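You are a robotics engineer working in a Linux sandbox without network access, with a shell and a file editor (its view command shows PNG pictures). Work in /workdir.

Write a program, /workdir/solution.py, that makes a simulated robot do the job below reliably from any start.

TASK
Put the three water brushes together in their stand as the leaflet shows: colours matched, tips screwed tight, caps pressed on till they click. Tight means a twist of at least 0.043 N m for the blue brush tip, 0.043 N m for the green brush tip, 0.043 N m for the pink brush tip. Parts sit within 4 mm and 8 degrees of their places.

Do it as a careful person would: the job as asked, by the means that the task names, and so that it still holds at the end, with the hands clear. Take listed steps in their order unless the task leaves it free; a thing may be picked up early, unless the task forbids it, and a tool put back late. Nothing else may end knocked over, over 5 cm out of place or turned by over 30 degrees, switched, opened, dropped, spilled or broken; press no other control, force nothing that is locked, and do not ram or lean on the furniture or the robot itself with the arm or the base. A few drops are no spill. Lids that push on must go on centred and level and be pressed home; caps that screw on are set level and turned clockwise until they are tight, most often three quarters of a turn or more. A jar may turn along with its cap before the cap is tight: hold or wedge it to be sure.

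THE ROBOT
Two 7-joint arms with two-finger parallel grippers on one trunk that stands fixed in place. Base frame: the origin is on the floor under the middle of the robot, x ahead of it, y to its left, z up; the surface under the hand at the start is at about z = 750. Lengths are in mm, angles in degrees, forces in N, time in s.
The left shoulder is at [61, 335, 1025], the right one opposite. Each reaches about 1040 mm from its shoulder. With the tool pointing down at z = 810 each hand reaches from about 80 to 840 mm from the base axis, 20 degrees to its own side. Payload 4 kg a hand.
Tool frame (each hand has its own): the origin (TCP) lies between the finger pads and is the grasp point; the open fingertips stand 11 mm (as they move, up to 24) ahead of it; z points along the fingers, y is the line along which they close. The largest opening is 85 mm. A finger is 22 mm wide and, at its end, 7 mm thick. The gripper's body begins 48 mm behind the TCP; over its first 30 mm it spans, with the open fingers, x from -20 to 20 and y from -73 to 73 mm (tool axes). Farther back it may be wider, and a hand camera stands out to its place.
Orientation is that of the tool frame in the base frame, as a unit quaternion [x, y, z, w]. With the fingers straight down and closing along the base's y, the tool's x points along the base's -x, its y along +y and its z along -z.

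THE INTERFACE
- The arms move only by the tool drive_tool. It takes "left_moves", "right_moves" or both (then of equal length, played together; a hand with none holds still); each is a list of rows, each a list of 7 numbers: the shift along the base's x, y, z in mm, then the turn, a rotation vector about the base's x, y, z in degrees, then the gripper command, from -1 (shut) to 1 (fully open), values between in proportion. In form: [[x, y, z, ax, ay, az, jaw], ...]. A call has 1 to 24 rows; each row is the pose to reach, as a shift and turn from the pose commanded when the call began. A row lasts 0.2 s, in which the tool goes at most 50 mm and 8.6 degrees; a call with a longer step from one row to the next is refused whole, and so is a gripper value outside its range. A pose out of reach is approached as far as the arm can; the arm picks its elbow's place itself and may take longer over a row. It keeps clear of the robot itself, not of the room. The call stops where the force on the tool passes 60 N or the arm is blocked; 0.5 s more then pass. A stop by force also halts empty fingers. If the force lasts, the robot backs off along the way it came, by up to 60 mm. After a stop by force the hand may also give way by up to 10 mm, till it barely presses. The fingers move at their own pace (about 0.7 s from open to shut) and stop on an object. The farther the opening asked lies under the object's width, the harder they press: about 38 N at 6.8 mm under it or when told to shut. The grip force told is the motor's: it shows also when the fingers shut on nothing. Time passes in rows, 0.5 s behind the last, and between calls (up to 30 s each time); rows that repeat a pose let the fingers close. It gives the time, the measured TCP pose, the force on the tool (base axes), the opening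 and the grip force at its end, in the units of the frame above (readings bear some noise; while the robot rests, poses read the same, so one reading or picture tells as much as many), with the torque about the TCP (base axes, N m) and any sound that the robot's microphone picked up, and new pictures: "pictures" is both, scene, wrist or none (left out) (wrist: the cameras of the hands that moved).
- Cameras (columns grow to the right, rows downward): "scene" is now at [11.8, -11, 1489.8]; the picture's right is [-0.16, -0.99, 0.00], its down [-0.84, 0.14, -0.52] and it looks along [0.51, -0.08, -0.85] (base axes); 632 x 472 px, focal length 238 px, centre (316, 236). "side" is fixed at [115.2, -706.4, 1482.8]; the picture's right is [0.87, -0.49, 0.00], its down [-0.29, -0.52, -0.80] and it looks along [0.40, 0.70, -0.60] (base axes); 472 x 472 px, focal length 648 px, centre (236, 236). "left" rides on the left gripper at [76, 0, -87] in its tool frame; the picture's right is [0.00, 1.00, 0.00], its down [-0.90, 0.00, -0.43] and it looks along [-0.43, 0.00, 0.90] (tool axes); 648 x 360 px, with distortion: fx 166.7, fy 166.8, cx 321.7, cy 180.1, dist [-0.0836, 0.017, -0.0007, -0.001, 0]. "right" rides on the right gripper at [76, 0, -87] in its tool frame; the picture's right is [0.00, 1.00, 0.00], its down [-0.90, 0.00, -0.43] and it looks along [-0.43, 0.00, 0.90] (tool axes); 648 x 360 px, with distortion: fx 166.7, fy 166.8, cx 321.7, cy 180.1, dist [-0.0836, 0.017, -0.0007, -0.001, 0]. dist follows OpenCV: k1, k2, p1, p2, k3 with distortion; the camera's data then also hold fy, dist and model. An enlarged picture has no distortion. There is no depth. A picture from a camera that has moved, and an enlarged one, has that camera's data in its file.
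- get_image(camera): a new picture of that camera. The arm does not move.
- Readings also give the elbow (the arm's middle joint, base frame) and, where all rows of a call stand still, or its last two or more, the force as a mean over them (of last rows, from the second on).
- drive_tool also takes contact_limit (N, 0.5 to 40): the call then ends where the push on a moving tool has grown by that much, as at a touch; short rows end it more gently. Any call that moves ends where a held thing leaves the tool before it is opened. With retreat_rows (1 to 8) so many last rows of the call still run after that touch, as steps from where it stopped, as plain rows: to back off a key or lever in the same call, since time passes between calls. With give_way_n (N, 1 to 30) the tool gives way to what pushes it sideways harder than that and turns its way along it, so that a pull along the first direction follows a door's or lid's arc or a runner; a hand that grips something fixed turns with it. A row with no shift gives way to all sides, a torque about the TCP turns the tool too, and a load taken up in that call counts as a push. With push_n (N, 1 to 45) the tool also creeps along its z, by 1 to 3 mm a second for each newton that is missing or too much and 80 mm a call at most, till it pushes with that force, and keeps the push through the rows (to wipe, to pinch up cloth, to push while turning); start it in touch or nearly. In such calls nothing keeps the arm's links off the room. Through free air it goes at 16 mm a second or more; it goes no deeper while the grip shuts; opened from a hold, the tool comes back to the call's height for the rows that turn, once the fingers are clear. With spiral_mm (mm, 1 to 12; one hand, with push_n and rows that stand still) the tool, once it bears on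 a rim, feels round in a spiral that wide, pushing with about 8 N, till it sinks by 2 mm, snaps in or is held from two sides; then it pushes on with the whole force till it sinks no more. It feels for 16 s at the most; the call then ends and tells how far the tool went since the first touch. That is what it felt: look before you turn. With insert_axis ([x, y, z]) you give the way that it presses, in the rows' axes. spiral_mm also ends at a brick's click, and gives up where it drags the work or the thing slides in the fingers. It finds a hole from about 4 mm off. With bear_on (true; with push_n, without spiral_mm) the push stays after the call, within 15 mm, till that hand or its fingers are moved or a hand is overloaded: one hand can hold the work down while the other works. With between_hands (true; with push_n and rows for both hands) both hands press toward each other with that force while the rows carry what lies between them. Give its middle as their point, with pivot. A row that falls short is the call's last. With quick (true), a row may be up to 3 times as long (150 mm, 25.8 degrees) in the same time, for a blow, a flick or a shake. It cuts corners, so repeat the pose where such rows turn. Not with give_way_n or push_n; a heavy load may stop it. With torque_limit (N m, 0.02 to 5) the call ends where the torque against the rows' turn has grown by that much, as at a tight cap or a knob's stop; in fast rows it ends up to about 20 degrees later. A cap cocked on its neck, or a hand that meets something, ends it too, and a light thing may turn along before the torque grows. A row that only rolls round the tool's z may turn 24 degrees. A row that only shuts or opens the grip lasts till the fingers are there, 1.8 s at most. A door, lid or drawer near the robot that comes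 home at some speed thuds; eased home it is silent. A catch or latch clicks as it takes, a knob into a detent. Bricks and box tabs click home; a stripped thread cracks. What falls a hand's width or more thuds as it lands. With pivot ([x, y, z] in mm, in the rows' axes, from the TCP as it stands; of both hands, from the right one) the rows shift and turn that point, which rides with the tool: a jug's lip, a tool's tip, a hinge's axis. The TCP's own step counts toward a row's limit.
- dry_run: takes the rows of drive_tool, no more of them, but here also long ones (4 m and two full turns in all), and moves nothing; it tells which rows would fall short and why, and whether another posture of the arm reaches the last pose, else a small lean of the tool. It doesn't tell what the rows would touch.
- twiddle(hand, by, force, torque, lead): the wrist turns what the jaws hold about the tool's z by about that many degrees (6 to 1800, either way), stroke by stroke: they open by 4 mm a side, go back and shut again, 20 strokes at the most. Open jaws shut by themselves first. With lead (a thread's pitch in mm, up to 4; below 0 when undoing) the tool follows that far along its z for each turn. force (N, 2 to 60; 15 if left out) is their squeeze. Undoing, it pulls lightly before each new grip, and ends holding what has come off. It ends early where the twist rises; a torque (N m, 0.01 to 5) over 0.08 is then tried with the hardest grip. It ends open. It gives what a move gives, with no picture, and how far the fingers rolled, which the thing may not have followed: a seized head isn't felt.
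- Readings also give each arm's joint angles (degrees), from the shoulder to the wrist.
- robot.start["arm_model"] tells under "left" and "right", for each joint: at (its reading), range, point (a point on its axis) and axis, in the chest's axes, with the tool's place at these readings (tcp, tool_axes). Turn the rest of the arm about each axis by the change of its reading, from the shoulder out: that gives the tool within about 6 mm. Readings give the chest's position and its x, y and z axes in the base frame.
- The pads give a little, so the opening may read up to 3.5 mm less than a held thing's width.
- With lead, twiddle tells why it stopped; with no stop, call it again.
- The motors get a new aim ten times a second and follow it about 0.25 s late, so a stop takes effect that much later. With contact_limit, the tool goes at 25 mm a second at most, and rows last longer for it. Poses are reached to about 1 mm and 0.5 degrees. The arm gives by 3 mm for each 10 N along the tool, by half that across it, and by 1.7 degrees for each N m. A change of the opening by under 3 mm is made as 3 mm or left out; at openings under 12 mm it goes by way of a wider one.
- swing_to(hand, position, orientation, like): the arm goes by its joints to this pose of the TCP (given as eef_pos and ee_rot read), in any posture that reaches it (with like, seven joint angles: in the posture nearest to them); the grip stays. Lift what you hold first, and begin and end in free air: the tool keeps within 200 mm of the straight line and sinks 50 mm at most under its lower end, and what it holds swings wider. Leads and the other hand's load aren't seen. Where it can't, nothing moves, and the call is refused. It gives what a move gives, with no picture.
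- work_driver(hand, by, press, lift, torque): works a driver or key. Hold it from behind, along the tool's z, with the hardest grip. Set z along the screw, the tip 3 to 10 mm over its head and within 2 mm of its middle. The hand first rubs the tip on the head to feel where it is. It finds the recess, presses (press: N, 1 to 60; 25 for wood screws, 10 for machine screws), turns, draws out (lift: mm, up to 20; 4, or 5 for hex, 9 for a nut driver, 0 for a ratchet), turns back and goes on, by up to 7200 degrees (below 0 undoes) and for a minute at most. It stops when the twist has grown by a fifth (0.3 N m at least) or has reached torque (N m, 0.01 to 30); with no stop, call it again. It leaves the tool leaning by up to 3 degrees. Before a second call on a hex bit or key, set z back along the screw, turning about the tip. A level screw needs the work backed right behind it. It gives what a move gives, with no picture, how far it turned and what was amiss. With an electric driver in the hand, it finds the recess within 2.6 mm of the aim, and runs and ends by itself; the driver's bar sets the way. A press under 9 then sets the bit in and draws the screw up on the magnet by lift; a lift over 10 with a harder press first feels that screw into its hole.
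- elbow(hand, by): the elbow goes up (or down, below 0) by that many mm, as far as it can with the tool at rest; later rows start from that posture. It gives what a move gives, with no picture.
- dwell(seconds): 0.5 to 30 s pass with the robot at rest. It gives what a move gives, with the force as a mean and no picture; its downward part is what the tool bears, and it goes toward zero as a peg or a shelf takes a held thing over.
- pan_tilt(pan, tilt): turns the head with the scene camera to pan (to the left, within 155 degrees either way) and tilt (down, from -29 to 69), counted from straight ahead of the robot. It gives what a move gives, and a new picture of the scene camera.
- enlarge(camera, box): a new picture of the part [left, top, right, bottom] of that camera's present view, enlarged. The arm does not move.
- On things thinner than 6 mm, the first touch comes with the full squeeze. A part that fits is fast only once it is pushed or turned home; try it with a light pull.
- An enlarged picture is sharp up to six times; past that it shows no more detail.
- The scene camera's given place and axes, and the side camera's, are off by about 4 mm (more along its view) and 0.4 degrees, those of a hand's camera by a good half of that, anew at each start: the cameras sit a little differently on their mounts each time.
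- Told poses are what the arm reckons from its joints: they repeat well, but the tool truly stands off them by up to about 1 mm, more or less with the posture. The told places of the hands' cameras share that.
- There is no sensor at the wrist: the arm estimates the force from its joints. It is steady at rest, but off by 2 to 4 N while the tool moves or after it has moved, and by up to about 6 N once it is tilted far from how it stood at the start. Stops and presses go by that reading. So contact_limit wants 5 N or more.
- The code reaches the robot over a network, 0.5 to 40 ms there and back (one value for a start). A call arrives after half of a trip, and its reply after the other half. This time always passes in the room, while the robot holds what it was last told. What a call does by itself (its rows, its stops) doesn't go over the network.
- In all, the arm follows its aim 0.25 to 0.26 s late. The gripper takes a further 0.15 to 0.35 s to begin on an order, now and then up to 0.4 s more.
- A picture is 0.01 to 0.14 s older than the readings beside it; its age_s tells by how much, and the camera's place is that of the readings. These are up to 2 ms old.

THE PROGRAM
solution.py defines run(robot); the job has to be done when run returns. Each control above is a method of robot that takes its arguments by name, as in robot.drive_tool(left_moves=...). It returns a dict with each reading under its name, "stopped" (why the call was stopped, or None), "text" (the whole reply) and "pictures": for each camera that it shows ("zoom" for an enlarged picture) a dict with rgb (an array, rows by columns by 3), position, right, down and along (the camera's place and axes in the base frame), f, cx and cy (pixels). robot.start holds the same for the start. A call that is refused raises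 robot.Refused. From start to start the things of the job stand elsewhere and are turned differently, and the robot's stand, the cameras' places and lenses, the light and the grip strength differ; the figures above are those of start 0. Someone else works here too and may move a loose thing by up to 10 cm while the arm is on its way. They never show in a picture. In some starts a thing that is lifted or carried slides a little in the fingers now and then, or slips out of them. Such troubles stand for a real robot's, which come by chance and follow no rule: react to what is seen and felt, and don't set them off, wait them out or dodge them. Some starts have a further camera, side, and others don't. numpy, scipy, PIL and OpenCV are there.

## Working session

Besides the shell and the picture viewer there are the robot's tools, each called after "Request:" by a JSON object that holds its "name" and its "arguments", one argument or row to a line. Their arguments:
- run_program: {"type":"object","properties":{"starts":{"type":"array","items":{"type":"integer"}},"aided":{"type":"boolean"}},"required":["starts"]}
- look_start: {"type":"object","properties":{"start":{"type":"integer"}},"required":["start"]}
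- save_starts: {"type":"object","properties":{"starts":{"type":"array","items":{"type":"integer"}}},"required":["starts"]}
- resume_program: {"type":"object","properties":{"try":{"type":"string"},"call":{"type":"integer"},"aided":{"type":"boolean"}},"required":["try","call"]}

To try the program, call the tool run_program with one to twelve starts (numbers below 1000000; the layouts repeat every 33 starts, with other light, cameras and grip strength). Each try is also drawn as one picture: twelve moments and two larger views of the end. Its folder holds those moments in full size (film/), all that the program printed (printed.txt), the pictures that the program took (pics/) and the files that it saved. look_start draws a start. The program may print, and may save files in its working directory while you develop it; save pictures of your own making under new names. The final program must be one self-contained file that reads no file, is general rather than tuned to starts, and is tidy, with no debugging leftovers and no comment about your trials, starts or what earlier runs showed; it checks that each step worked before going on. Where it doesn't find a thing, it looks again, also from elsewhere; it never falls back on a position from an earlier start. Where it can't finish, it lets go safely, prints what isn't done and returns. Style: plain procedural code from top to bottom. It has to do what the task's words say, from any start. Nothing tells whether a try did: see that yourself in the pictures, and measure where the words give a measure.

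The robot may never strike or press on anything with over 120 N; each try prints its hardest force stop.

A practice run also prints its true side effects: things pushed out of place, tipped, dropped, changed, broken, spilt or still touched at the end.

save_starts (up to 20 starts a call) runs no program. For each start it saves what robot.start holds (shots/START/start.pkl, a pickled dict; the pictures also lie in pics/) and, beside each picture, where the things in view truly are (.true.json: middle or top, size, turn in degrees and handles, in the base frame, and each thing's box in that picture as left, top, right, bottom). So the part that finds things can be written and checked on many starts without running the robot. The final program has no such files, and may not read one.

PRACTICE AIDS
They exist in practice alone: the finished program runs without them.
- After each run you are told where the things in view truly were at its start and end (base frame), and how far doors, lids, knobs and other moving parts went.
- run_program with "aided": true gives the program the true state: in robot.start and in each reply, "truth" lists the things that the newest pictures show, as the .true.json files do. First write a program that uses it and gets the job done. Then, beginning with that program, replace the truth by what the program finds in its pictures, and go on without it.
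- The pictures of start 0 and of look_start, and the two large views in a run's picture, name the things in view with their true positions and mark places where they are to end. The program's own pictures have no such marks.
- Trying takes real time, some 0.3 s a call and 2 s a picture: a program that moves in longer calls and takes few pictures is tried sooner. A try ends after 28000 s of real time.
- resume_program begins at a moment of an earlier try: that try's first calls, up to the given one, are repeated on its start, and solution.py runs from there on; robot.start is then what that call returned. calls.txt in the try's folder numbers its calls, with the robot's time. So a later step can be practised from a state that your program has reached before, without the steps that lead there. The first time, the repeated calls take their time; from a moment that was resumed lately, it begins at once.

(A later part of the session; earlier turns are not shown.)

```bash
cd /workdir && sed -n 1,315p dev/src/40_see.py; sed -n 215,230p runs/049_start242/calls.txt | cut -c1-200
```

```text
# ---------------------------------------------------------------- pictures

HUES = {"blue": (-0.69, 0.72), "green": (-0.77, -0.64), "pink": (0.88, 0.47)}


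def chroma(rgb):
    return np.log((rgb[..., [0, 2]] + 8) / (rgb[..., 1:2] + 8))


def likeness(rgb, paint):
    """How well colours go with a paint, from 0 to 1."""
    red, blue = np.moveaxis(chroma(rgb), -1, 0)
    if paint in HUES:
        a, b = HUES[paint]
        value = (a * red + b * blue - 1.2 * np.abs(a * blue - b * red)) / 0.45
    elif paint == "wood":
        value = (red - blue - 0.04) / 0.2
    elif paint == "brown":
        value = np.minimum((red - 0.1) / 0.15, 1 - blue / 0.2)
    else:
        value = np.log(200 / (rgb.mean(-1) + 8)) / 1.8
    return np.clip(value, 0, 1)


def camera_pose(shot):
    return np.array(shot["position"], float), frame(np.array(shot["along"], float), np.array(shot["right"], float))


def learn_camera(job, name, shot):
    """Keeps a camera's lens, colour cast and place (a hand's camera: in the tool frame)."""
    p, R = camera_pose(shot)
    if name in HANDS:
        at, axes = tool_pose(job, name)
        p, R = (p - at) @ axes, axes.T @ R
    colours = shot["rgb"].reshape(-1, 3).astype(float)
    red, blue = np.median(chroma(colours[(colours.min(1) > 50) & (colours.max(1) < 250)]), 0)
    job["cameras"][name] = {"p": p, "R": R, "f": shot["f"], "c": np.array([shot["cx"], shot["cy"]]),
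                            "dist": shot.get("dist", np.zeros(2))[:2], "size": np.array(shot["rgb"].shape[1::-1]),
                            "gains": np.exp([-red, 0, -blue]), "error": np.zeros(3)}


def camera_now(job, name):
    camera = job["cameras"][name]
    at, axes = tool_pose(job, name) if name in HANDS else (np.zeros(3), np.eye(3))
    return at + axes @ camera["p"], axes @ camera["R"]


def robot_balls(job, eye):
    """Balls that cover what the robot hides from an eye."""
    balls = []
    for hand in HANDS:
        centres, radii = arm_balls(job["arm"][hand], joints(job, hand), hand_balls(job["now"][hand + "_width"], True))
        centres = centres[0]
        centres[10:] += tool_pose(job, hand)[0] - chain(job["arm"][hand], joints(job, hand))[0][0, 7]
        balls.append(np.c_[centres, radii + 14 * (radii > 40)])
    balls = np.concatenate(balls)
    return balls[norm(balls[:, :3] - eye) > balls[:, 3] + 20]


def as_picture(job, name, shot):
    camera = job["cameras"][name]
    p, R = camera_pose(shot)
    p = p + camera_now(job, name)[1] @ camera["error"]
    return {"camera": name, "time": job["now"]["time_s"], "p": p, "R": R,
            "f": shot["f"], "c": np.array([shot["cx"], shot["cy"]]) - 0.5,
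            "rgb": cv2.GaussianBlur((shot["rgb"] * camera["gains"]).astype(np.float32), (0, 0), 0.7),
            "balls": robot_balls(job, p), "doubt": 0.3 if name in HANDS else 2.0}


def raw_pixels(job, name, points):
    camera = job["cameras"][name]
    p, R = camera_now(job, name)
    rays = (points - p) @ R
    flat = rays[..., :2] / np.maximum(rays[..., 2:], 0.4 * norm(rays)[..., None])
    square = (flat ** 2).sum(-1, keepdims=True)
    return camera["c"] + camera["f"] * flat * (1 + camera["dist"][0] * square + camera["dist"][1] * square ** 2)


def enlarged(job, name, centre, zoom):
    size = job["cameras"][name]["size"]
    span = np.round(size / zoom)
    corner = np.clip(np.round(centre - span / 2), 0, size - span)
    reply = job["robot"].enlarge(camera=name, box=[int(v) for v in (*corner, *(corner + span))])
    return as_picture(job, name, reply["pictures"]["zoom"])


def look(job, name, points, margin):
    """The closest picture that shows the points, and margin mm round them."""
    axes = camera_now(job, name)[1].T
    pixels = raw_pixels(job, name, np.reshape(points, (-1, 1, 3)) + margin * np.r_[axes, -axes]).reshape(-1, 2)
    zoom = (job["cameras"][name]["size"] / np.ptp(pixels, axis=0)).min()
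    return enlarged(job, name, (pixels.min(0) + pixels.max(0)) / 2, np.clip(zoom, 1.6, 6))


def look_over(job, name, points, zoom):
    """Pictures that together show the area which the points span."""
    size = job["cameras"][name]["size"]
    pixels = np.clip(raw_pixels(job, name, points), 0.12 * size * [name in HANDS, 0], size * [0.88 if name in HANDS else 1, 1])
    low, high, span = pixels.min(0), pixels.max(0), 0.92 * size / zoom
    counts = np.ceil((high - low) / span).astype(int).clip(1)
    shares = [(np.arange(count) + 0.5) / count for count in counts]
    return [enlarged(job, name, low + (high - low) * [u, v], zoom) for u in shares[0] for v in shares[1]]


def project(picture, points):
    """Pixels and depths of points."""
    rays = (points - picture["p"]) @ picture["R"]
    return picture["c"] + picture["f"] * rays[..., :2] / np.maximum(rays[..., 2:], 1.0), rays[..., 2]


def colours_at(image, pixels):
    pixels = pixels.astype(np.float32)
    return cv2.remap(image, pixels[..., 0], pixels[..., 1], cv2.INTER_LINEAR, borderMode=cv2.BORDER_REPLICATE)


def in_picture(picture, pixels, border=0.0):
    return ((pixels >= border) & (pixels <= np.array(picture["rgb"].shape[1::-1]) - 1 - border)).all(-1)


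# ---------------------------------------------------------------- fitting outlines to pictures

def known_things(job):
    return [one for one in (job["board"], job["stand"]) if one is not None] + job["parts"]


def behind_balls(eye, points, balls):
    rays = unit(points - eye)
    along = np.minimum(rays @ (balls[:, :3] - eye).T, norm(points - eye)[:, None]).clip(0)
    square = norm(balls[:, :3] - eye) ** 2 - 2 * along * (rays @ (balls[:, :3] - eye).T) + along ** 2
    return (square < balls[:, 3] ** 2).any(1)


def shares_in_sight(eyes, line, balls):
    """For each eye, the share of the points on a part's axis that the balls leave in sight."""
    return np.array([1 - behind_balls(eye, line + 4 * unit(eye - line), balls).mean() for eye in eyes])


def behind_piece(eye, points, one, solid):
    """Which points are hidden by a piece of a thing."""
    eye, points = (eye - one["p"]) @ one["R"], (points - one["p"]) @ one["R"]
    rays = unit(points - eye)
    near = norm(np.cross(rays, solid["centre"] - eye)) < solid["reach"]
    normals, offsets = solid["planes"][:, :3], solid["planes"][:, 3]
    start, end = normals @ eye + offsets, (points - rays)[near] @ normals.T + offsets
    share = start / np.where(np.abs(start - end) < 1e-9, 1e-9, start - end)
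    enter = np.where(end < start, share, 0).max(1, initial=0)
    leave = np.where(end < start, 1, share).min(1, initial=1)
    near[near] = enter < leave
    return near


def hidden(picture, points, things, own=(None, None)):
    """Which points are hidden by the robot or by the things, but for one piece of a thing."""
    covered = behind_balls(picture["p"], points, picture["balls"])
    for one in things:
        for solid in shape(one["kind"], one["colour"]):
            if one is not own[0] or solid is not own[1]:
                covered |= behind_piece(picture["p"], points, one, solid)
    return covered


def outline(picture, one, solid, others):
    """Points on the part of a piece's outline that is in sight, and the outline's normals in the picture."""
    points = one["p"] + solid["points"] @ one["R"].T
    pixels, depth = project(picture, points)
    if depth.min() < 10:
        lines = (points[:, None] + np.linspace(0, 1, 12)[:, None, None, None] * (points - points[:, None])).reshape(-1, 3)
        points = lines[project(picture, lines)[1] > 30]
        pixels, depth = project(picture, points)
    if len(points) < 4:
        return np.zeros((0, 3)), np.zeros((0, 2))
    first = cv2.convexHull(pixels.astype(np.float32), returnPoints=False)[:, 0]
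    second = np.roll(first, -1)
    way = np.r_[0, np.cumsum(norm(pixels[second] - pixels[first]))]
    stops = np.arange(1.5, way[-1], 4.0)
    side = np.searchsorted(way, stops) - 1
    a, b, share = first[side], second[side], (stops - way[side]) / np.diff(way)[side]
    shown = in_picture(picture, pixels[a] + share[:, None] * (pixels[b] - pixels[a]), 4)
    a, b, share = a[shown], b[shown], share[shown]
    share = share * depth[a] / (share * depth[a] + (1 - share) * depth[b])
    points = points[a] + share[:, None] * (points[b] - points[a])
    normals = unit(pixels[b] - pixels[a])[:, ::-1] * [1, -1]
    shown = ~hidden(picture, points, others, (one, solid)) | (one["kind"] == "pads")
    return points[shown], normals[shown]


def edges_across(picture, pixels, normals, paint, reach):
    """Offsets and strengths (0 to 1) of the edges that lie up to reach pixels off an outline."""
    steps = np.arange(-reach - 3, reach + 4.0)
    spots = pixels[:, None] + steps[:, None] * normals[:, None]
    along = 1.5 * normals[:, None, ::-1] * [1, -1]
    rgb = sum(colours_at(picture["rgb"], spots + side * along) for side in (-1, 0, 1)) / 3
    slope = norm(rgb[:, 3:-1] - rgb[:, 1:-3])
    before, peak, after = slope[:, :-2], slope[:, 1:-1], slope[:, 2:]
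    offsets = steps[3:-3] + np.clip((before - after) / np.minimum(2 * (before - 2 * peak + after), -1e-6), -0.5, 0.5)
    contrast = peak / (rgb[:, 3:-3].mean(-1) + 25)
    strength = np.where((peak >= before) & (peak > after), contrast ** 2 / (contrast ** 2 + 0.06 ** 2), 0)
    if paint in ("white", "clear"):
        return offsets, strength * np.clip(1.6 - 3 * norm(chroma(rgb[:, 1:-5])), 0.1, 1)
    alike = likeness(rgb, paint)
    return offsets, strength * np.clip(2.5 * (alike[:, :-6] - alike[:, 6:]), 0, 1)


def leeway(things, pictures, pivot, axes, shifts, turns):
    """Things that move as one in a fit: by about shifts (mm) along the axes and turns about them."""
    moves = np.zeros((6, 6))
    moves[:3, :3], moves[3:, 3:] = axes * shifts, axes * np.radians(turns)
    return {"things": things, "pictures": pictures, "pivot": np.array(pivot, float), "moves": moves,
            "poses": [(one["p"], one["R"]) for one in things], "amounts": np.zeros(6)}


def move_group(group, amounts):
    shift, swing = np.split(group["moves"] @ amounts, 2)
    R = Rotation.from_rotvec(swing).as_matrix()
    for one, (p0, R0) in zip(group["things"], group["poses"]):
        one["p"], one["R"] = group["pivot"] + shift + R @ (p0 - group["pivot"]), R @ R0
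    group["amounts"] = amounts


def viewpoint(picture):
    """Pictures from one viewpoint share the error of their camera's place."""
    return picture["camera"], picture["time"] if picture["camera"] in HANDS else None


def sightings(job, groups, views, reach):
    """For each piece in each picture: the edges near its outline, and how the outline moves with the unknowns."""
    fitted = [one for group in groups for one in group["things"]]
    things = fitted + [one for one in known_things(job) if not any(one is other for other in fitted)]
    found = []
    for g, group in enumerate(groups):
        for picture in group["pictures"]:
            k = 6 * len(groups) + 3 * views.index(viewpoint(picture))
            others = [one for one in things if one["state"] != "held" or picture["time"] == job["now"]["time_s"]]
            for one in group["things"]:
                for solid in shape(one["kind"], one["colour"]):
                    points, normals = outline(picture, one, solid, others) if solid["paint"] else ([], [])
                    if len(points) < 3:
                        continue
                    pixels, depth = project(picture, points)
                    scale = picture["f"] / np.median(depth)
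                    pull = np.c_[picture["f"] * normals, -((pixels - picture["c"]) * normals).sum(1)] / depth[:, None]
                    pull = pull @ picture["R"].T
                    rates = np.zeros((len(points), 6 * len(groups) + 3 * len(views)))
                    lever = points - group["pivot"] - group["moves"][:3] @ group["amounts"]
                    rates[:, 6 * g:6 * g + 6] = np.c_[pull, np.cross(lever, pull)] @ group["moves"]
                    rates[:, k:k + 3] = -pull * picture["doubt"]
                    offsets, strength = edges_across(picture, pixels, normals, solid["paint"], int(reach * scale) + 3)
                    found.append({"picture": picture, "thing": one, "paint": solid["paint"], "scale": scale,
                                  "rates": rates, "offsets": offsets, "strength": strength, "pixels": pixels})
    return found


def best_edges(seen, expected, width):
    """For each outline point the likeliest edge's offset, and its weight."""
    match = seen["strength"] * np.exp(-0.5 * ((seen["offsets"] - expected[:, None]) / width) ** 2)
    best = np.arange(len(match)), match.argmax(1)
    return seen["offsets"][best], match[best]


def settle(job, groups, reach):
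    """Moves the groups, and the cameras a little, till their outlines lie on the edges that are within reach."""
    pictures = list({id(picture): picture for group in groups for picture in group["pictures"]}.values())
    places, views = [picture["p"] for picture in pictures], list(dict.fromkeys(map(viewpoint, pictures)))
    unknowns = np.r_[np.concatenate([group["amounts"] for group in groups]), np.zeros(3 * len(views))]
    for widest, narrowest in ((reach, reach / 3), (reach / 2, 0.2), (0.4, 0.1)):
        found = sightings(job, groups, views, 1.5 * widest)
        step, swells = np.zeros(len(unknowns)), np.zeros(len(found))
        for width in np.geomspace(widest, narrowest, 6):
            stiffness, load, fitted = np.eye(len(unknowns)), -unknowns, []
            for seen, swell in zip(found, swells):
                rates = seen["rates"]
                offsets, weights = best_edges(seen, rates @ step + swell, 0.8 + width * seen["scale"])
                weights = weights / (1.5 + 0.5 * width * seen["scale"]) ** 2
                firmness = weights.sum() + 1 / (0.3 + 0.1 * seen["scale"]) ** 2
                mean_rate, mean_offset = weights @ rates / firmness, weights @ offsets / firmness
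                stiffness = stiffness + (rates.T * weights) @ (rates - mean_rate)
                load = load + (rates.T * weights) @ (offsets - mean_offset)
                fitted.append((mean_rate, mean_offset))
            step = np.linalg.solve(stiffness, load)
            swells = [mean_offset - mean_rate @ step for mean_rate, mean_offset in fitted]
        unknowns = unknowns + step
        for group, amounts in zip(groups, unknowns[:6 * len(groups)].reshape(-1, 6)):
            move_group(group, amounts)
        errors = dict(zip(views, unknowns[6 * len(groups):].reshape(-1, 3)))
        for picture, place in zip(pictures, places):
            picture["p"] = place + picture["doubt"] * errors[viewpoint(picture)]
    for seen, swell in zip(found, swells):
        seen["weights"] = best_edges(seen, seen["rates"] @ step + swell, 0.8 + 0.15 * seen["scale"])[1]
    for picture, place in zip(pictures, places):
        picture["p"] = place
    return {"amounts": [group["amounts"] for group in groups], "found": found,
            "shifts": {viewpoint(picture): picture["doubt"] * errors[viewpoint(picture)] for picture in pictures}}


def edge_share(one, found, paint=None, unmatched=10):
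    """The share of a thing's outline in sight (or of its pieces of one paint) that has an edge under it.

    Some unmatched points are counted in, so that a short outline can't score high.
    """
    weights = [seen["weights"] for seen in found if seen["thing"] is one and paint in (None, seen["paint"])]
    return np.concatenate(weights + [np.zeros(unmatched)]).mean()


def match_of(one, found):
    """How well a thing lies on edges, from 0 to 1; a cap needs them at its white ends too."""
    whole = edge_share(one, found)
    return (whole + 2 * min(whole, edge_share(one, found, "white", 3))) / 3 if one["kind"] == "cap" else whole


def points_in_sight(one, found):
    return sum(len(seen["weights"]) for seen in found if seen["thing"] is one)


215 422.2 s swing_to
216 423.6 s swing_to
217 424.8 s swing_to
218 424.8 s enlarge
219 424.8 s enlarge
220 428.2 s swing_to
221 430.5 s swing_to
222 432.5 s swing_to
223 433.7 s drive_tool
224 438.5 s swing_to
225 441.1 s swing_to
226 441.1 s enlarge
227 441.1 s enlarge
```

```bash
cd /workdir && cat dev/src/20_arms.py dev/src/30_move.py
```

```text
# ---------------------------------------------------------------- the arms' kinematics

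def learn_arm(start, hand):
    """The arm's joints and tool as they stand with all joint angles at zero."""
    model = start["arm_model"][hand]
    points = np.array(list(model["point"]) + [model["tcp"]], float)
    axes = np.array(model["axis"], float)
    tool = np.array(model["tool_axes"], float).T
    for i in range(7):
        R = turn(axes[i], -model["at"][i])
        points[i + 1:] = (points[i + 1:] - points[i]) @ R.T + points[i]
        axes[i + 1:] = axes[i + 1:] @ R.T
        tool = R @ tool
    return {"points": points + start["chest position"], "axes": np.round(axes), "tool": np.round(tool),
            "range": np.array(model["range"], float)}


def chain(arm, q):
    """For rows of joint angles: the joints' places (the last is the TCP), their axes, the tool's axes."""
    q = np.atleast_2d(q)
    R = np.broadcast_to(np.eye(3), (len(q), 3, 3))
    places, axes = [np.broadcast_to(arm["points"][0], (len(q), 3))], []
    for i in range(7):
        axes.append(R @ arm["axes"][i])
        R = R @ turn(arm["axes"][i], q[:, i])
        places.append(places[-1] + R @ (arm["points"][i + 1] - arm["points"][i]))
    return np.stack(places, 1), np.stack(axes, 1), R @ arm["tool"]


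def follow(arm, q, p, R, steps=5):
    """Moves postures by the least joint motion till the tool is at (p, R); also tells which get there."""
    q = np.array(np.atleast_2d(q), float)
    for _ in range(steps):
        places, axes, tool = chain(arm, q)
        miss = np.c_[(p - places[:, 7]) / 300, np.radians(rotvec(R @ tool.transpose(0, 2, 1)))]
        J = np.concatenate([np.cross(axes, places[:, 7:] - places[:, :7]) / 300, axes], 2)
        step = J @ np.linalg.solve(J.transpose(0, 2, 1) @ J + 1e-4 * np.eye(6), miss[..., None])
        q += np.degrees(np.clip(step[..., 0], -0.4, 0.4))
    return q, (norm(miss) < 0.004) & (joint_room(arm, q) > 2)


def joint_room(arm, q):
    """Degrees that the joint nearest to its end has left."""
    return np.minimum(q - arm["range"][:, 0], arm["range"][:, 1] - q).min(-1)


def postures(arm, p, R, swivels=(-55, -35, -17, 0, 17, 35, 55)):
    """Elbow-up postures for many tool poses: (which pose, joint angles)."""
    p, R = np.reshape(p, (-1, 3)), np.reshape(R, (-1, 3, 3))
    heights = arm["points"][[1, 3, 5, 7], 2]
    upper, fore, hand = np.diff(heights)
    wrist = p - hand * R[:, :, 2] - np.r_[arm["points"][0, :2], heights[0]]
    which = np.repeat(np.flatnonzero((norm(wrist) < upper + fore - 4) & (norm(wrist) > 250)), len(swivels))
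    swivel = np.radians(np.resize(swivels, len(which)))[:, None]
    wrist, span = wrist[which], norm(wrist[which])[:, None]
    axes = frame(wrist, UP + 0.01 * EX)
    along = (upper ** 2 - fore ** 2 + span ** 2) / (2 * span)
    out = np.cos(swivel) * axes[:, :, 0] + np.sin(swivel) * axes[:, :, 1]
    elbow = along * axes[:, :, 2] + np.sqrt(upper ** 2 - along ** 2) * out
    found = []
    for shoulder in (1, -1):
        q1, q2 = bearing(shoulder * elbow), shoulder * angle_between(elbow, UP)
        R2 = turn(UP, q1) @ turn(EY, q2)
        forearm = np.einsum("nji,nj->ni", R2, wrist - elbow)
        q3, q4 = bearing(forearm), angle_between(forearm, UP)
        rest = (R2 @ turn(UP, q3) @ turn(EY, q4)).transpose(0, 2, 1) @ R[which] @ arm["tool"].T
        for bend in (1, -1):
            q5, q6 = bearing(bend * rest[:, :, 2]), bend * angle_between(rest[:, :, 2], UP)
            q7 = bearing(bend * rest[:, 2] * [-1, 1, 1])
            found.append(np.c_[q1, q2, q3, q4, q5, q6, q7] * arm["axes"].sum(1))
    which, q = np.tile(which, 4), np.concatenate(found)
    keep = joint_room(arm, q) > 4
    if not keep.any():
        return which[keep], q[keep]
    which = which[keep]
    q, reached = follow(arm, q[keep], p[which], R[which], 4)
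    return which[reached], q[reached]


def awkwardness(arm, q):
    """Cost of postures near a joint's end, with a straight wrist or elbow, or with the elbow swung low."""
    q = np.atleast_2d(q)
    return (4 * np.maximum(22 - joint_room(arm, q), 0) + 3 * np.maximum(25 - np.abs(q[:, 5]), 0)
            + 2 * np.maximum(35 - q[:, 3], 0) + 0.5 * np.maximum(np.abs(q[:, 1]) - 55, 0)
            + 1.5 * np.maximum(12 - np.abs(q[:, 1]), 0) + 0.15 * np.abs(q[:, 0]) + 0.1 * np.abs(q[:, 4]))


def joint_travel(q0, q1):
    d = np.abs(q1 - q0) * [1.3, 1.3, 1.2, 1.2, 1.0, 1.0, 0.8]
    return 0.6 * d.max(-1) + 0.4 * norm(d)


def effort(q0, q1):
    """Cost of a swing; the arm may refuse one in which the wrist bends over to its other side."""
    return joint_travel(q0, q1) + 80 * (q0[..., 5] * q1[..., 5] < 0)


# ---------------------------------------------------------------- the robot's outline

def finger_end(opening):
    """How far the fingertips stand ahead of the TCP."""
    return FINGER_END - 57 + np.sqrt(57 ** 2 - (opening / 2 - 6.4) ** 2)


def hand_balls(opening, fine=False):
    """Balls (x, y, z, radius; tool frame) that cover the hand; fine ones follow the fingers closely."""
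    y, z = opening / 2, finger_end(opening)
    if fine:
        finger = [(x, y + 3.5, z - back, 3.5) for x in (-8, -3, 3, 8) for back in (3.2, 8, 14, 20, 27, 34)]
        finger += [(x, y + out, z - 0.2, 0.2) for x in (-10.8, -4, 4, 10.8) for out in (0.2, 6.8)]
        finger += [(x, y + 9.5 + 0.3 * back, z - 9.5 - back, 3.5) for x in (-4.5, 4.5) for back in (0, 5, 10, 16, 22)]
        finger += [(x, y + out, z - back, 9) for x in (-5, 5) for out, back in ((8, 42), (18, 42), (27, 47))]
        finger += [(x, y + 7 + share * (6 - y), z - 44 - 57 * share, 7) for x in (-10, 0, 10) for share in (0.15, 0.3, 0.45)]
        finger += [(x, 0.6 * y + 37, z - 64, 12) for x in (-3, 3)] + [(x, 14, -62, 15) for x in (-6, 6)]
    else:
        finger = [(0, y + 4, z - 10, 13), (0, y + 7, z - 27, 14), (0, y + 19, z - 47, 19), (0, 0.6 * y + 35, z - 66, 18),
                  (0, 0.7 * y + 9, z - 60, 19), (0, 16, -68, 25)]
    finger = np.array(finger + [(0, 0.25 * y + 50, z - 90, 16), (0, 22, -85, 24), (58, 28, -151, 28)], float)
    body = [(0, 0, -back, 42) for back in (122, 150, 185, 220, 255)]
    body += [(-42, 0, -92, 19), (-42, 0, -110, 19), (80, 0, -97, 22), (52, 0, -113, 13), (58, 0, -151, 28)]
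    return np.concatenate([finger, finger * [1, -1, 1, 1], body])


def arm_balls(arm, q, tool_balls):
    """Centres and radii of balls that cover the arm and what is fixed to its tool."""
    places, _, R = chain(arm, q)
    links = [places[:, 1] + t * (places[:, 3] - places[:, 1]) for t in np.linspace(0.3, 1, 5)]
    links += [places[:, 3] + t * (places[:, 5] - places[:, 3]) for t in np.linspace(0.2, 1, 5)]
    tool = places[:, 7:] + tool_balls[:, :3] @ R.transpose(0, 2, 1)
    return np.concatenate([np.stack(links, 1), tool], 1), np.r_[[56] * 5, [50] * 4, 58, tool_balls[:, 3]]


def ball_gap(centres, radii, other_centres, other_radii):
    """Least gap between each set of balls and one other set."""
    square = (centres ** 2).sum(-1)[..., None] + (other_centres ** 2).sum(-1) - 2 * centres @ other_centres.T
    return (np.sqrt(np.maximum(square, 0)) - radii[:, None] - other_radii).min((-1, -2))


def trunk_solids(job):
    """The mast, the head and the arms' feet."""
    solids = [rod(np.array([-40.0, 0, 0]), np.eye(3), 45, 700, 1450), rod(np.zeros(3), np.eye(3), 110, 1420, 1580)]
    for hand in HANDS:
        shoulder = job["arm"][hand]["points"][1]
        solids.append(rod(shoulder, np.eye(3), 55, -300, 50))
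    return solids


def tool_balls(job, hand):
    """The hand as it is now, with what it holds."""
    balls = hand_balls(job["now"][hand + "_width"])
    part = job["held"].get(hand)
    if part is not None:
        heights = np.linspace(6, length(part) - 6, 5)[:, None]
        balls = np.r_[balls, np.c_[part["grip_p"] + heights * part["grip_R"][:, 2], np.full(5, 11.0)]]
    return balls


def free_room(job, hand, q, balls, alone=False):
    """Least gap of postures to the room, the trunk and the other arm (if alone, as that stands when parked)."""
    other = OTHER[hand]
    other_q = job["parked"][other] if alone else joints(job, other)
    other_centres, other_radii = arm_balls(job["arm"][other], other_q, tool_balls(job, other))
    centres, radii = arm_balls(job["arm"][hand], q, balls)
    gap = np.minimum(clearance(centres[:, 9:], radii[9:], room_solids(job)),
                     clearance(centres[:, 4:], radii[4:], trunk_solids(job)) - 15)
    gap = np.minimum(gap, (centres[:, :9, 2] - radii[:9]).min(1) - job["table_z"] - 60)
    if job["board"] is not None:
        gap = np.minimum(gap, clearance(centres[:, :9], radii[:9], [leaflet_solid(job)]))
    return np.minimum(gap, ball_gap(centres, radii, other_centres[0], other_radii) - 20)


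# ---------------------------------------------------------------- moving

def note(job, reply):
    """Keeps the newest readings."""
    job["now"].update({name: value for name, value in reply.items() if name != "pictures"})
    if reply.get("heard"):
        job["heard"] += " %s" % reply["heard"]
    for hand, part in job["held"].items():
        p, R = tool_pose(job, hand)
        part["p"], part["R"] = p + R @ part["grip_p"], R @ part["grip_R"]
    return reply


def joints(job, hand):
    return np.array(job["now"][hand + "_joint angles"], float)


def tool_pose(job, hand):
    now = job["now"]
    return np.array(now[hand + "_eef_pos"], float), Rotation.from_quat(now[hand + "_ee_rot"]).as_matrix()


def jaw_for(opening):
    return float(np.clip(2 * opening / FULL_OPENING - 1, -1, 1))


def set_jaw(job, hand, opening):
    """Drives the fingers to an opening and returns the opening that they reach."""
    job["jaw"][hand] = jaw_for(opening)
    note(job, job["robot"].drive_tool(**{hand + "_moves": [[0, 0, 0, 0, 0, 0, job["jaw"][hand]]]}))
    return job["now"][hand + "_width"]


def drive(job, hand, p, R=None, step=25.0, rest=0, **options):
    """Moves the tool in a straight line, by step mm a row; returns the last reply."""
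    p0, R0 = job["aim"][hand]
    R = R0 if R is None else R
    shift, swing = p - p0, rotvec(R @ R0.T)
    count = int(max(norm(shift) / step, norm(swing) / 6)) + 1
    calls = -(-count // (24 - rest))
    count = -(-count // calls)
    shares = np.minimum(np.arange(1, count + rest + 1), count)[:, None] / (count * calls)
    rows = np.c_[shares * shift, shares * swing, np.full(len(shares), job["jaw"][hand])].tolist()
    for call in range(calls):
        reply = note(job, job["robot"].drive_tool(**{hand + "_moves": rows}, **options))
        if reply["stopped"]:
            break
    at, axes = tool_pose(job, hand)
    if reply["stopped"] or norm(at - p) > 6 or norm(rotvec(axes @ R.T)) > 3:
        share = (at - p0) @ shift / max(shift @ shift, 1e-6)
        on_line = p0 + share * shift, from_rotvec(np.clip(share, 0, 1) * swing) @ R0
        close = norm(at - on_line[0]) < 2.5 and norm(rotvec(axes @ on_line[1].T)) < 1.5
        job["aim"][hand] = on_line if close else (at, axes)
    else:
        job["aim"][hand] = p, R
    return reply


def go(job, hand, p, R=None, **options):
    """A straight move that has to get there."""
    reply = drive(job, hand, p, R, **options)
    if reply["stopped"] or norm(tool_pose(job, hand)[0] - p) > 3:
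        raise Setback("the %s hand did not get where it should: %s" % (hand, reply["stopped"] or "out of reach"))


def between(q0, q1, count):
    return q0[..., None, :] + np.linspace(0, 1, count)[:, None] * (q1 - q0)[..., None, :]


def find_way(job, hand, goal, margin=18.0):
    """Postures that lead to the goal through free air, keeping the tool near its straight line; or None."""
    arm, start, balls = job["arm"][hand], joints(job, hand), tool_balls(job, hand)
    ends = chain(arm, [start, goal])[0][:, 7]
    end_gaps = np.minimum(free_room(job, hand, [start, goal], balls) - 1.5, margin)
    straight_weight = 1.0 if job["held"].get(hand) is not None else 0.25
    random = job["random"]
    for tries, spread, stops in ((1, 0, 1), (120, 14, 2), (250, 28, 2), (400, 45, 3)):
        ways = np.repeat(between(start, goal, stops + 2)[None], tries, 0)
        ways[:, 1:-1] += spread * (random.normal(size=(tries, 1, 7)) + 0.5 * random.normal(size=(tries, stops, 7)))
        if spread:
            pulled = ways[:tries * 2 // 3, 1:-1]
            wanted = between(ends[0], ends[1], stops + 2)[1:-1] + random.uniform(0, 5 * spread, (len(pulled), 1, 1)) * UP
            pulled[:] = bring_tcp(arm, pulled.reshape(-1, 7), wanted.reshape(-1, 3)).reshape(pulled.shape)
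        ways = ways[(joint_room(arm, ways[:, 1:-1]) > 2).all(1)]
        path = between(ways[:, :-1], ways[:, 1:], 6).reshape(len(ways), -1, 7)
        tcp = chain(arm, path.reshape(-1, 7))[0][:, 7].reshape(len(ways), -1, 3)
        detour = norm(np.diff(tcp, axis=1)).sum(1) - norm(ends[1] - ends[0])
        cost = joint_travel(ways[:, :-1], ways[:, 1:]).sum(1) + straight_weight * detour
        cost += awkwardness(arm, ways[:, 1:-1].reshape(-1, 7)).reshape(len(ways), stops).sum(1)
        if not spread and straight_weight * detour.max(initial=0) > 90:
            continue
        for way in ways[np.argsort(cost)[:150]]:
            path = np.concatenate([between(a, b, int(joint_travel(a, b) / 1.5) + 2) for a, b in zip(way, way[1:])])
            needed = np.minimum(margin, np.minimum(end_gaps[0] + 0.8 * joint_travel(path, start),
                                                   end_gaps[1] + 0.8 * joint_travel(path, goal)))
            if all((free_room(job, hand, path[::n], balls) >= needed[::n]).all() for n in (7, 1)):
                return way if spread else way[[0, -1]]
    return None


def bring_tcp(arm, q, p):
    """Moves postures till the TCP is at p, however the tool points."""
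    for _ in range(6):
        places, axes, _ = chain(arm, q)
        J = np.cross(axes, places[:, 7:] - places[:, :7])
        step = J @ np.linalg.solve(J.transpose(0, 2, 1) @ J + 400 * np.eye(3), (p - places[:, 7])[..., None])
        q = q + np.degrees(np.clip(step[..., 0], -0.3, 0.3))
    return q


def swing(job, hand, q):
    """Goes by the joints to a posture; tells whether the arm agreed to."""
    places, _, R = chain(job["arm"][hand], q)
    try:
        reply = note(job, job["robot"].swing_to(hand=hand, position=places[0, 7].tolist(), like=q.tolist(),
                                                orientation=Rotation.from_matrix(R[0]).as_quat().tolist()))
    except job["robot"].Refused:
        return False
    job["aim"][hand] = tool_pose(job, hand) if reply["stopped"] else (places[0, 7], R[0])
    if reply["stopped"]:
        raise Setback("the %s arm was stopped on its way: %s" % (hand, reply["stopped"]))
    return True


def is_short_leg(arm, path):
    """Whether the tool bulges and sinks so little along a path that the arm takes it in one swing."""
    tcp = chain(arm, path)[0][:, 7]
    return (norm(tcp - between(tcp[0], tcp[-1], len(tcp))).max() < 80 and tcp[[0, -1], 2].min() - tcp[:, 2].min() < 25
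            and np.abs(path[-1] - path[0]).max() < 150)


def swing_through(job, hand, way):
    """Follows a way of postures leg by leg, with stops at easy postures; tells whether the arm kept to it."""
    arm = job["arm"][hand]
    for q0, q1 in zip(way, way[1:]):
        path = between(q0, q1, 21)
        while len(path) > 1:
            stops = [1] + [i for i in range(2, len(path)) if is_short_leg(arm, path[:i + 1])]
            cost = np.r_[awkwardness(arm, path[:-1]), 0] - 6 * np.arange(len(path))
            stop = next((i for i in sorted(stops, key=lambda i: cost[i])[:9:2] if swing(job, hand, path[i])), None)
            if stop is None or np.abs(joints(job, hand) - path[stop]).max() > 20:
                return False
            path = path[stop:]
    return True


def travel(job, hand, *goals):
    """Takes the arm through free air to the first of the postures that it has a way to."""
    for margin in (18.0, 26.0, 36.0):
        if joint_travel(joints(job, hand), goals[0]) < 0.7:
            return
        ways = (find_way(job, hand, goal, margin) for goal in goals)
        way = next((one for one in ways if one is not None), None)
        if way is None:
            raise Setback("no free way for the %s arm" % hand)
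        if swing_through(job, hand, way):
            return
        note(job, job["robot"].dwell(seconds=0.5))
    raise Setback("the %s arm did not take the way that was planned" % hand)


def best_posture(job, hand, p, R, extra_cost=0.0, margin=18.0):
    """The easiest free posture for any of the tool poses."""
    arm, p, R = job["arm"][hand], np.reshape(p, (-1, 3)), np.reshape(R, (-1, 3, 3))
    extra_cost, best, least = np.broadcast_to(extra_cost, len(p)), None, np.inf
    for poses in np.array_split(np.argsort(extra_cost), -(-len(p) // 40)):
        if extra_cost[poses[0]] > least - 50:
            break
        which, q = postures(arm, p[poses], R[poses])
        cost = extra_cost[poses][which] + awkwardness(arm, q) + 0.4 * effort(joints(job, hand), q)
        for batch in np.array_split(np.argsort(cost), len(q) // 60 + 1):
            batch = batch[cost[batch] < least]
            free = batch[free_room(job, hand, q[batch], tool_balls(job, hand)) > margin] if len(batch) else []
            if len(free):
                best, least = q[free[0]], cost[free[0]]
    if best is None:
        raise Setback("the %s arm can't reach a pose that is needed" % hand)
    return best


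def park(job, hand):
    """Takes the hand to its own side, out of the other's way and out of the head's view."""
    if hand not in job["parked"]:
        p = np.tile([230.0, 560.0 * SIDE[hand], job["table_z"] + 330], (8, 1))
        job["parked"][hand] = best_posture(job, hand, p, frame(np.tile(-UP, (8, 1)), heading(np.arange(8) * 45.0)))
    if joint_travel(joints(job, hand), job["parked"][hand]) > 8:
        travel(job, hand, job["parked"][hand])
```

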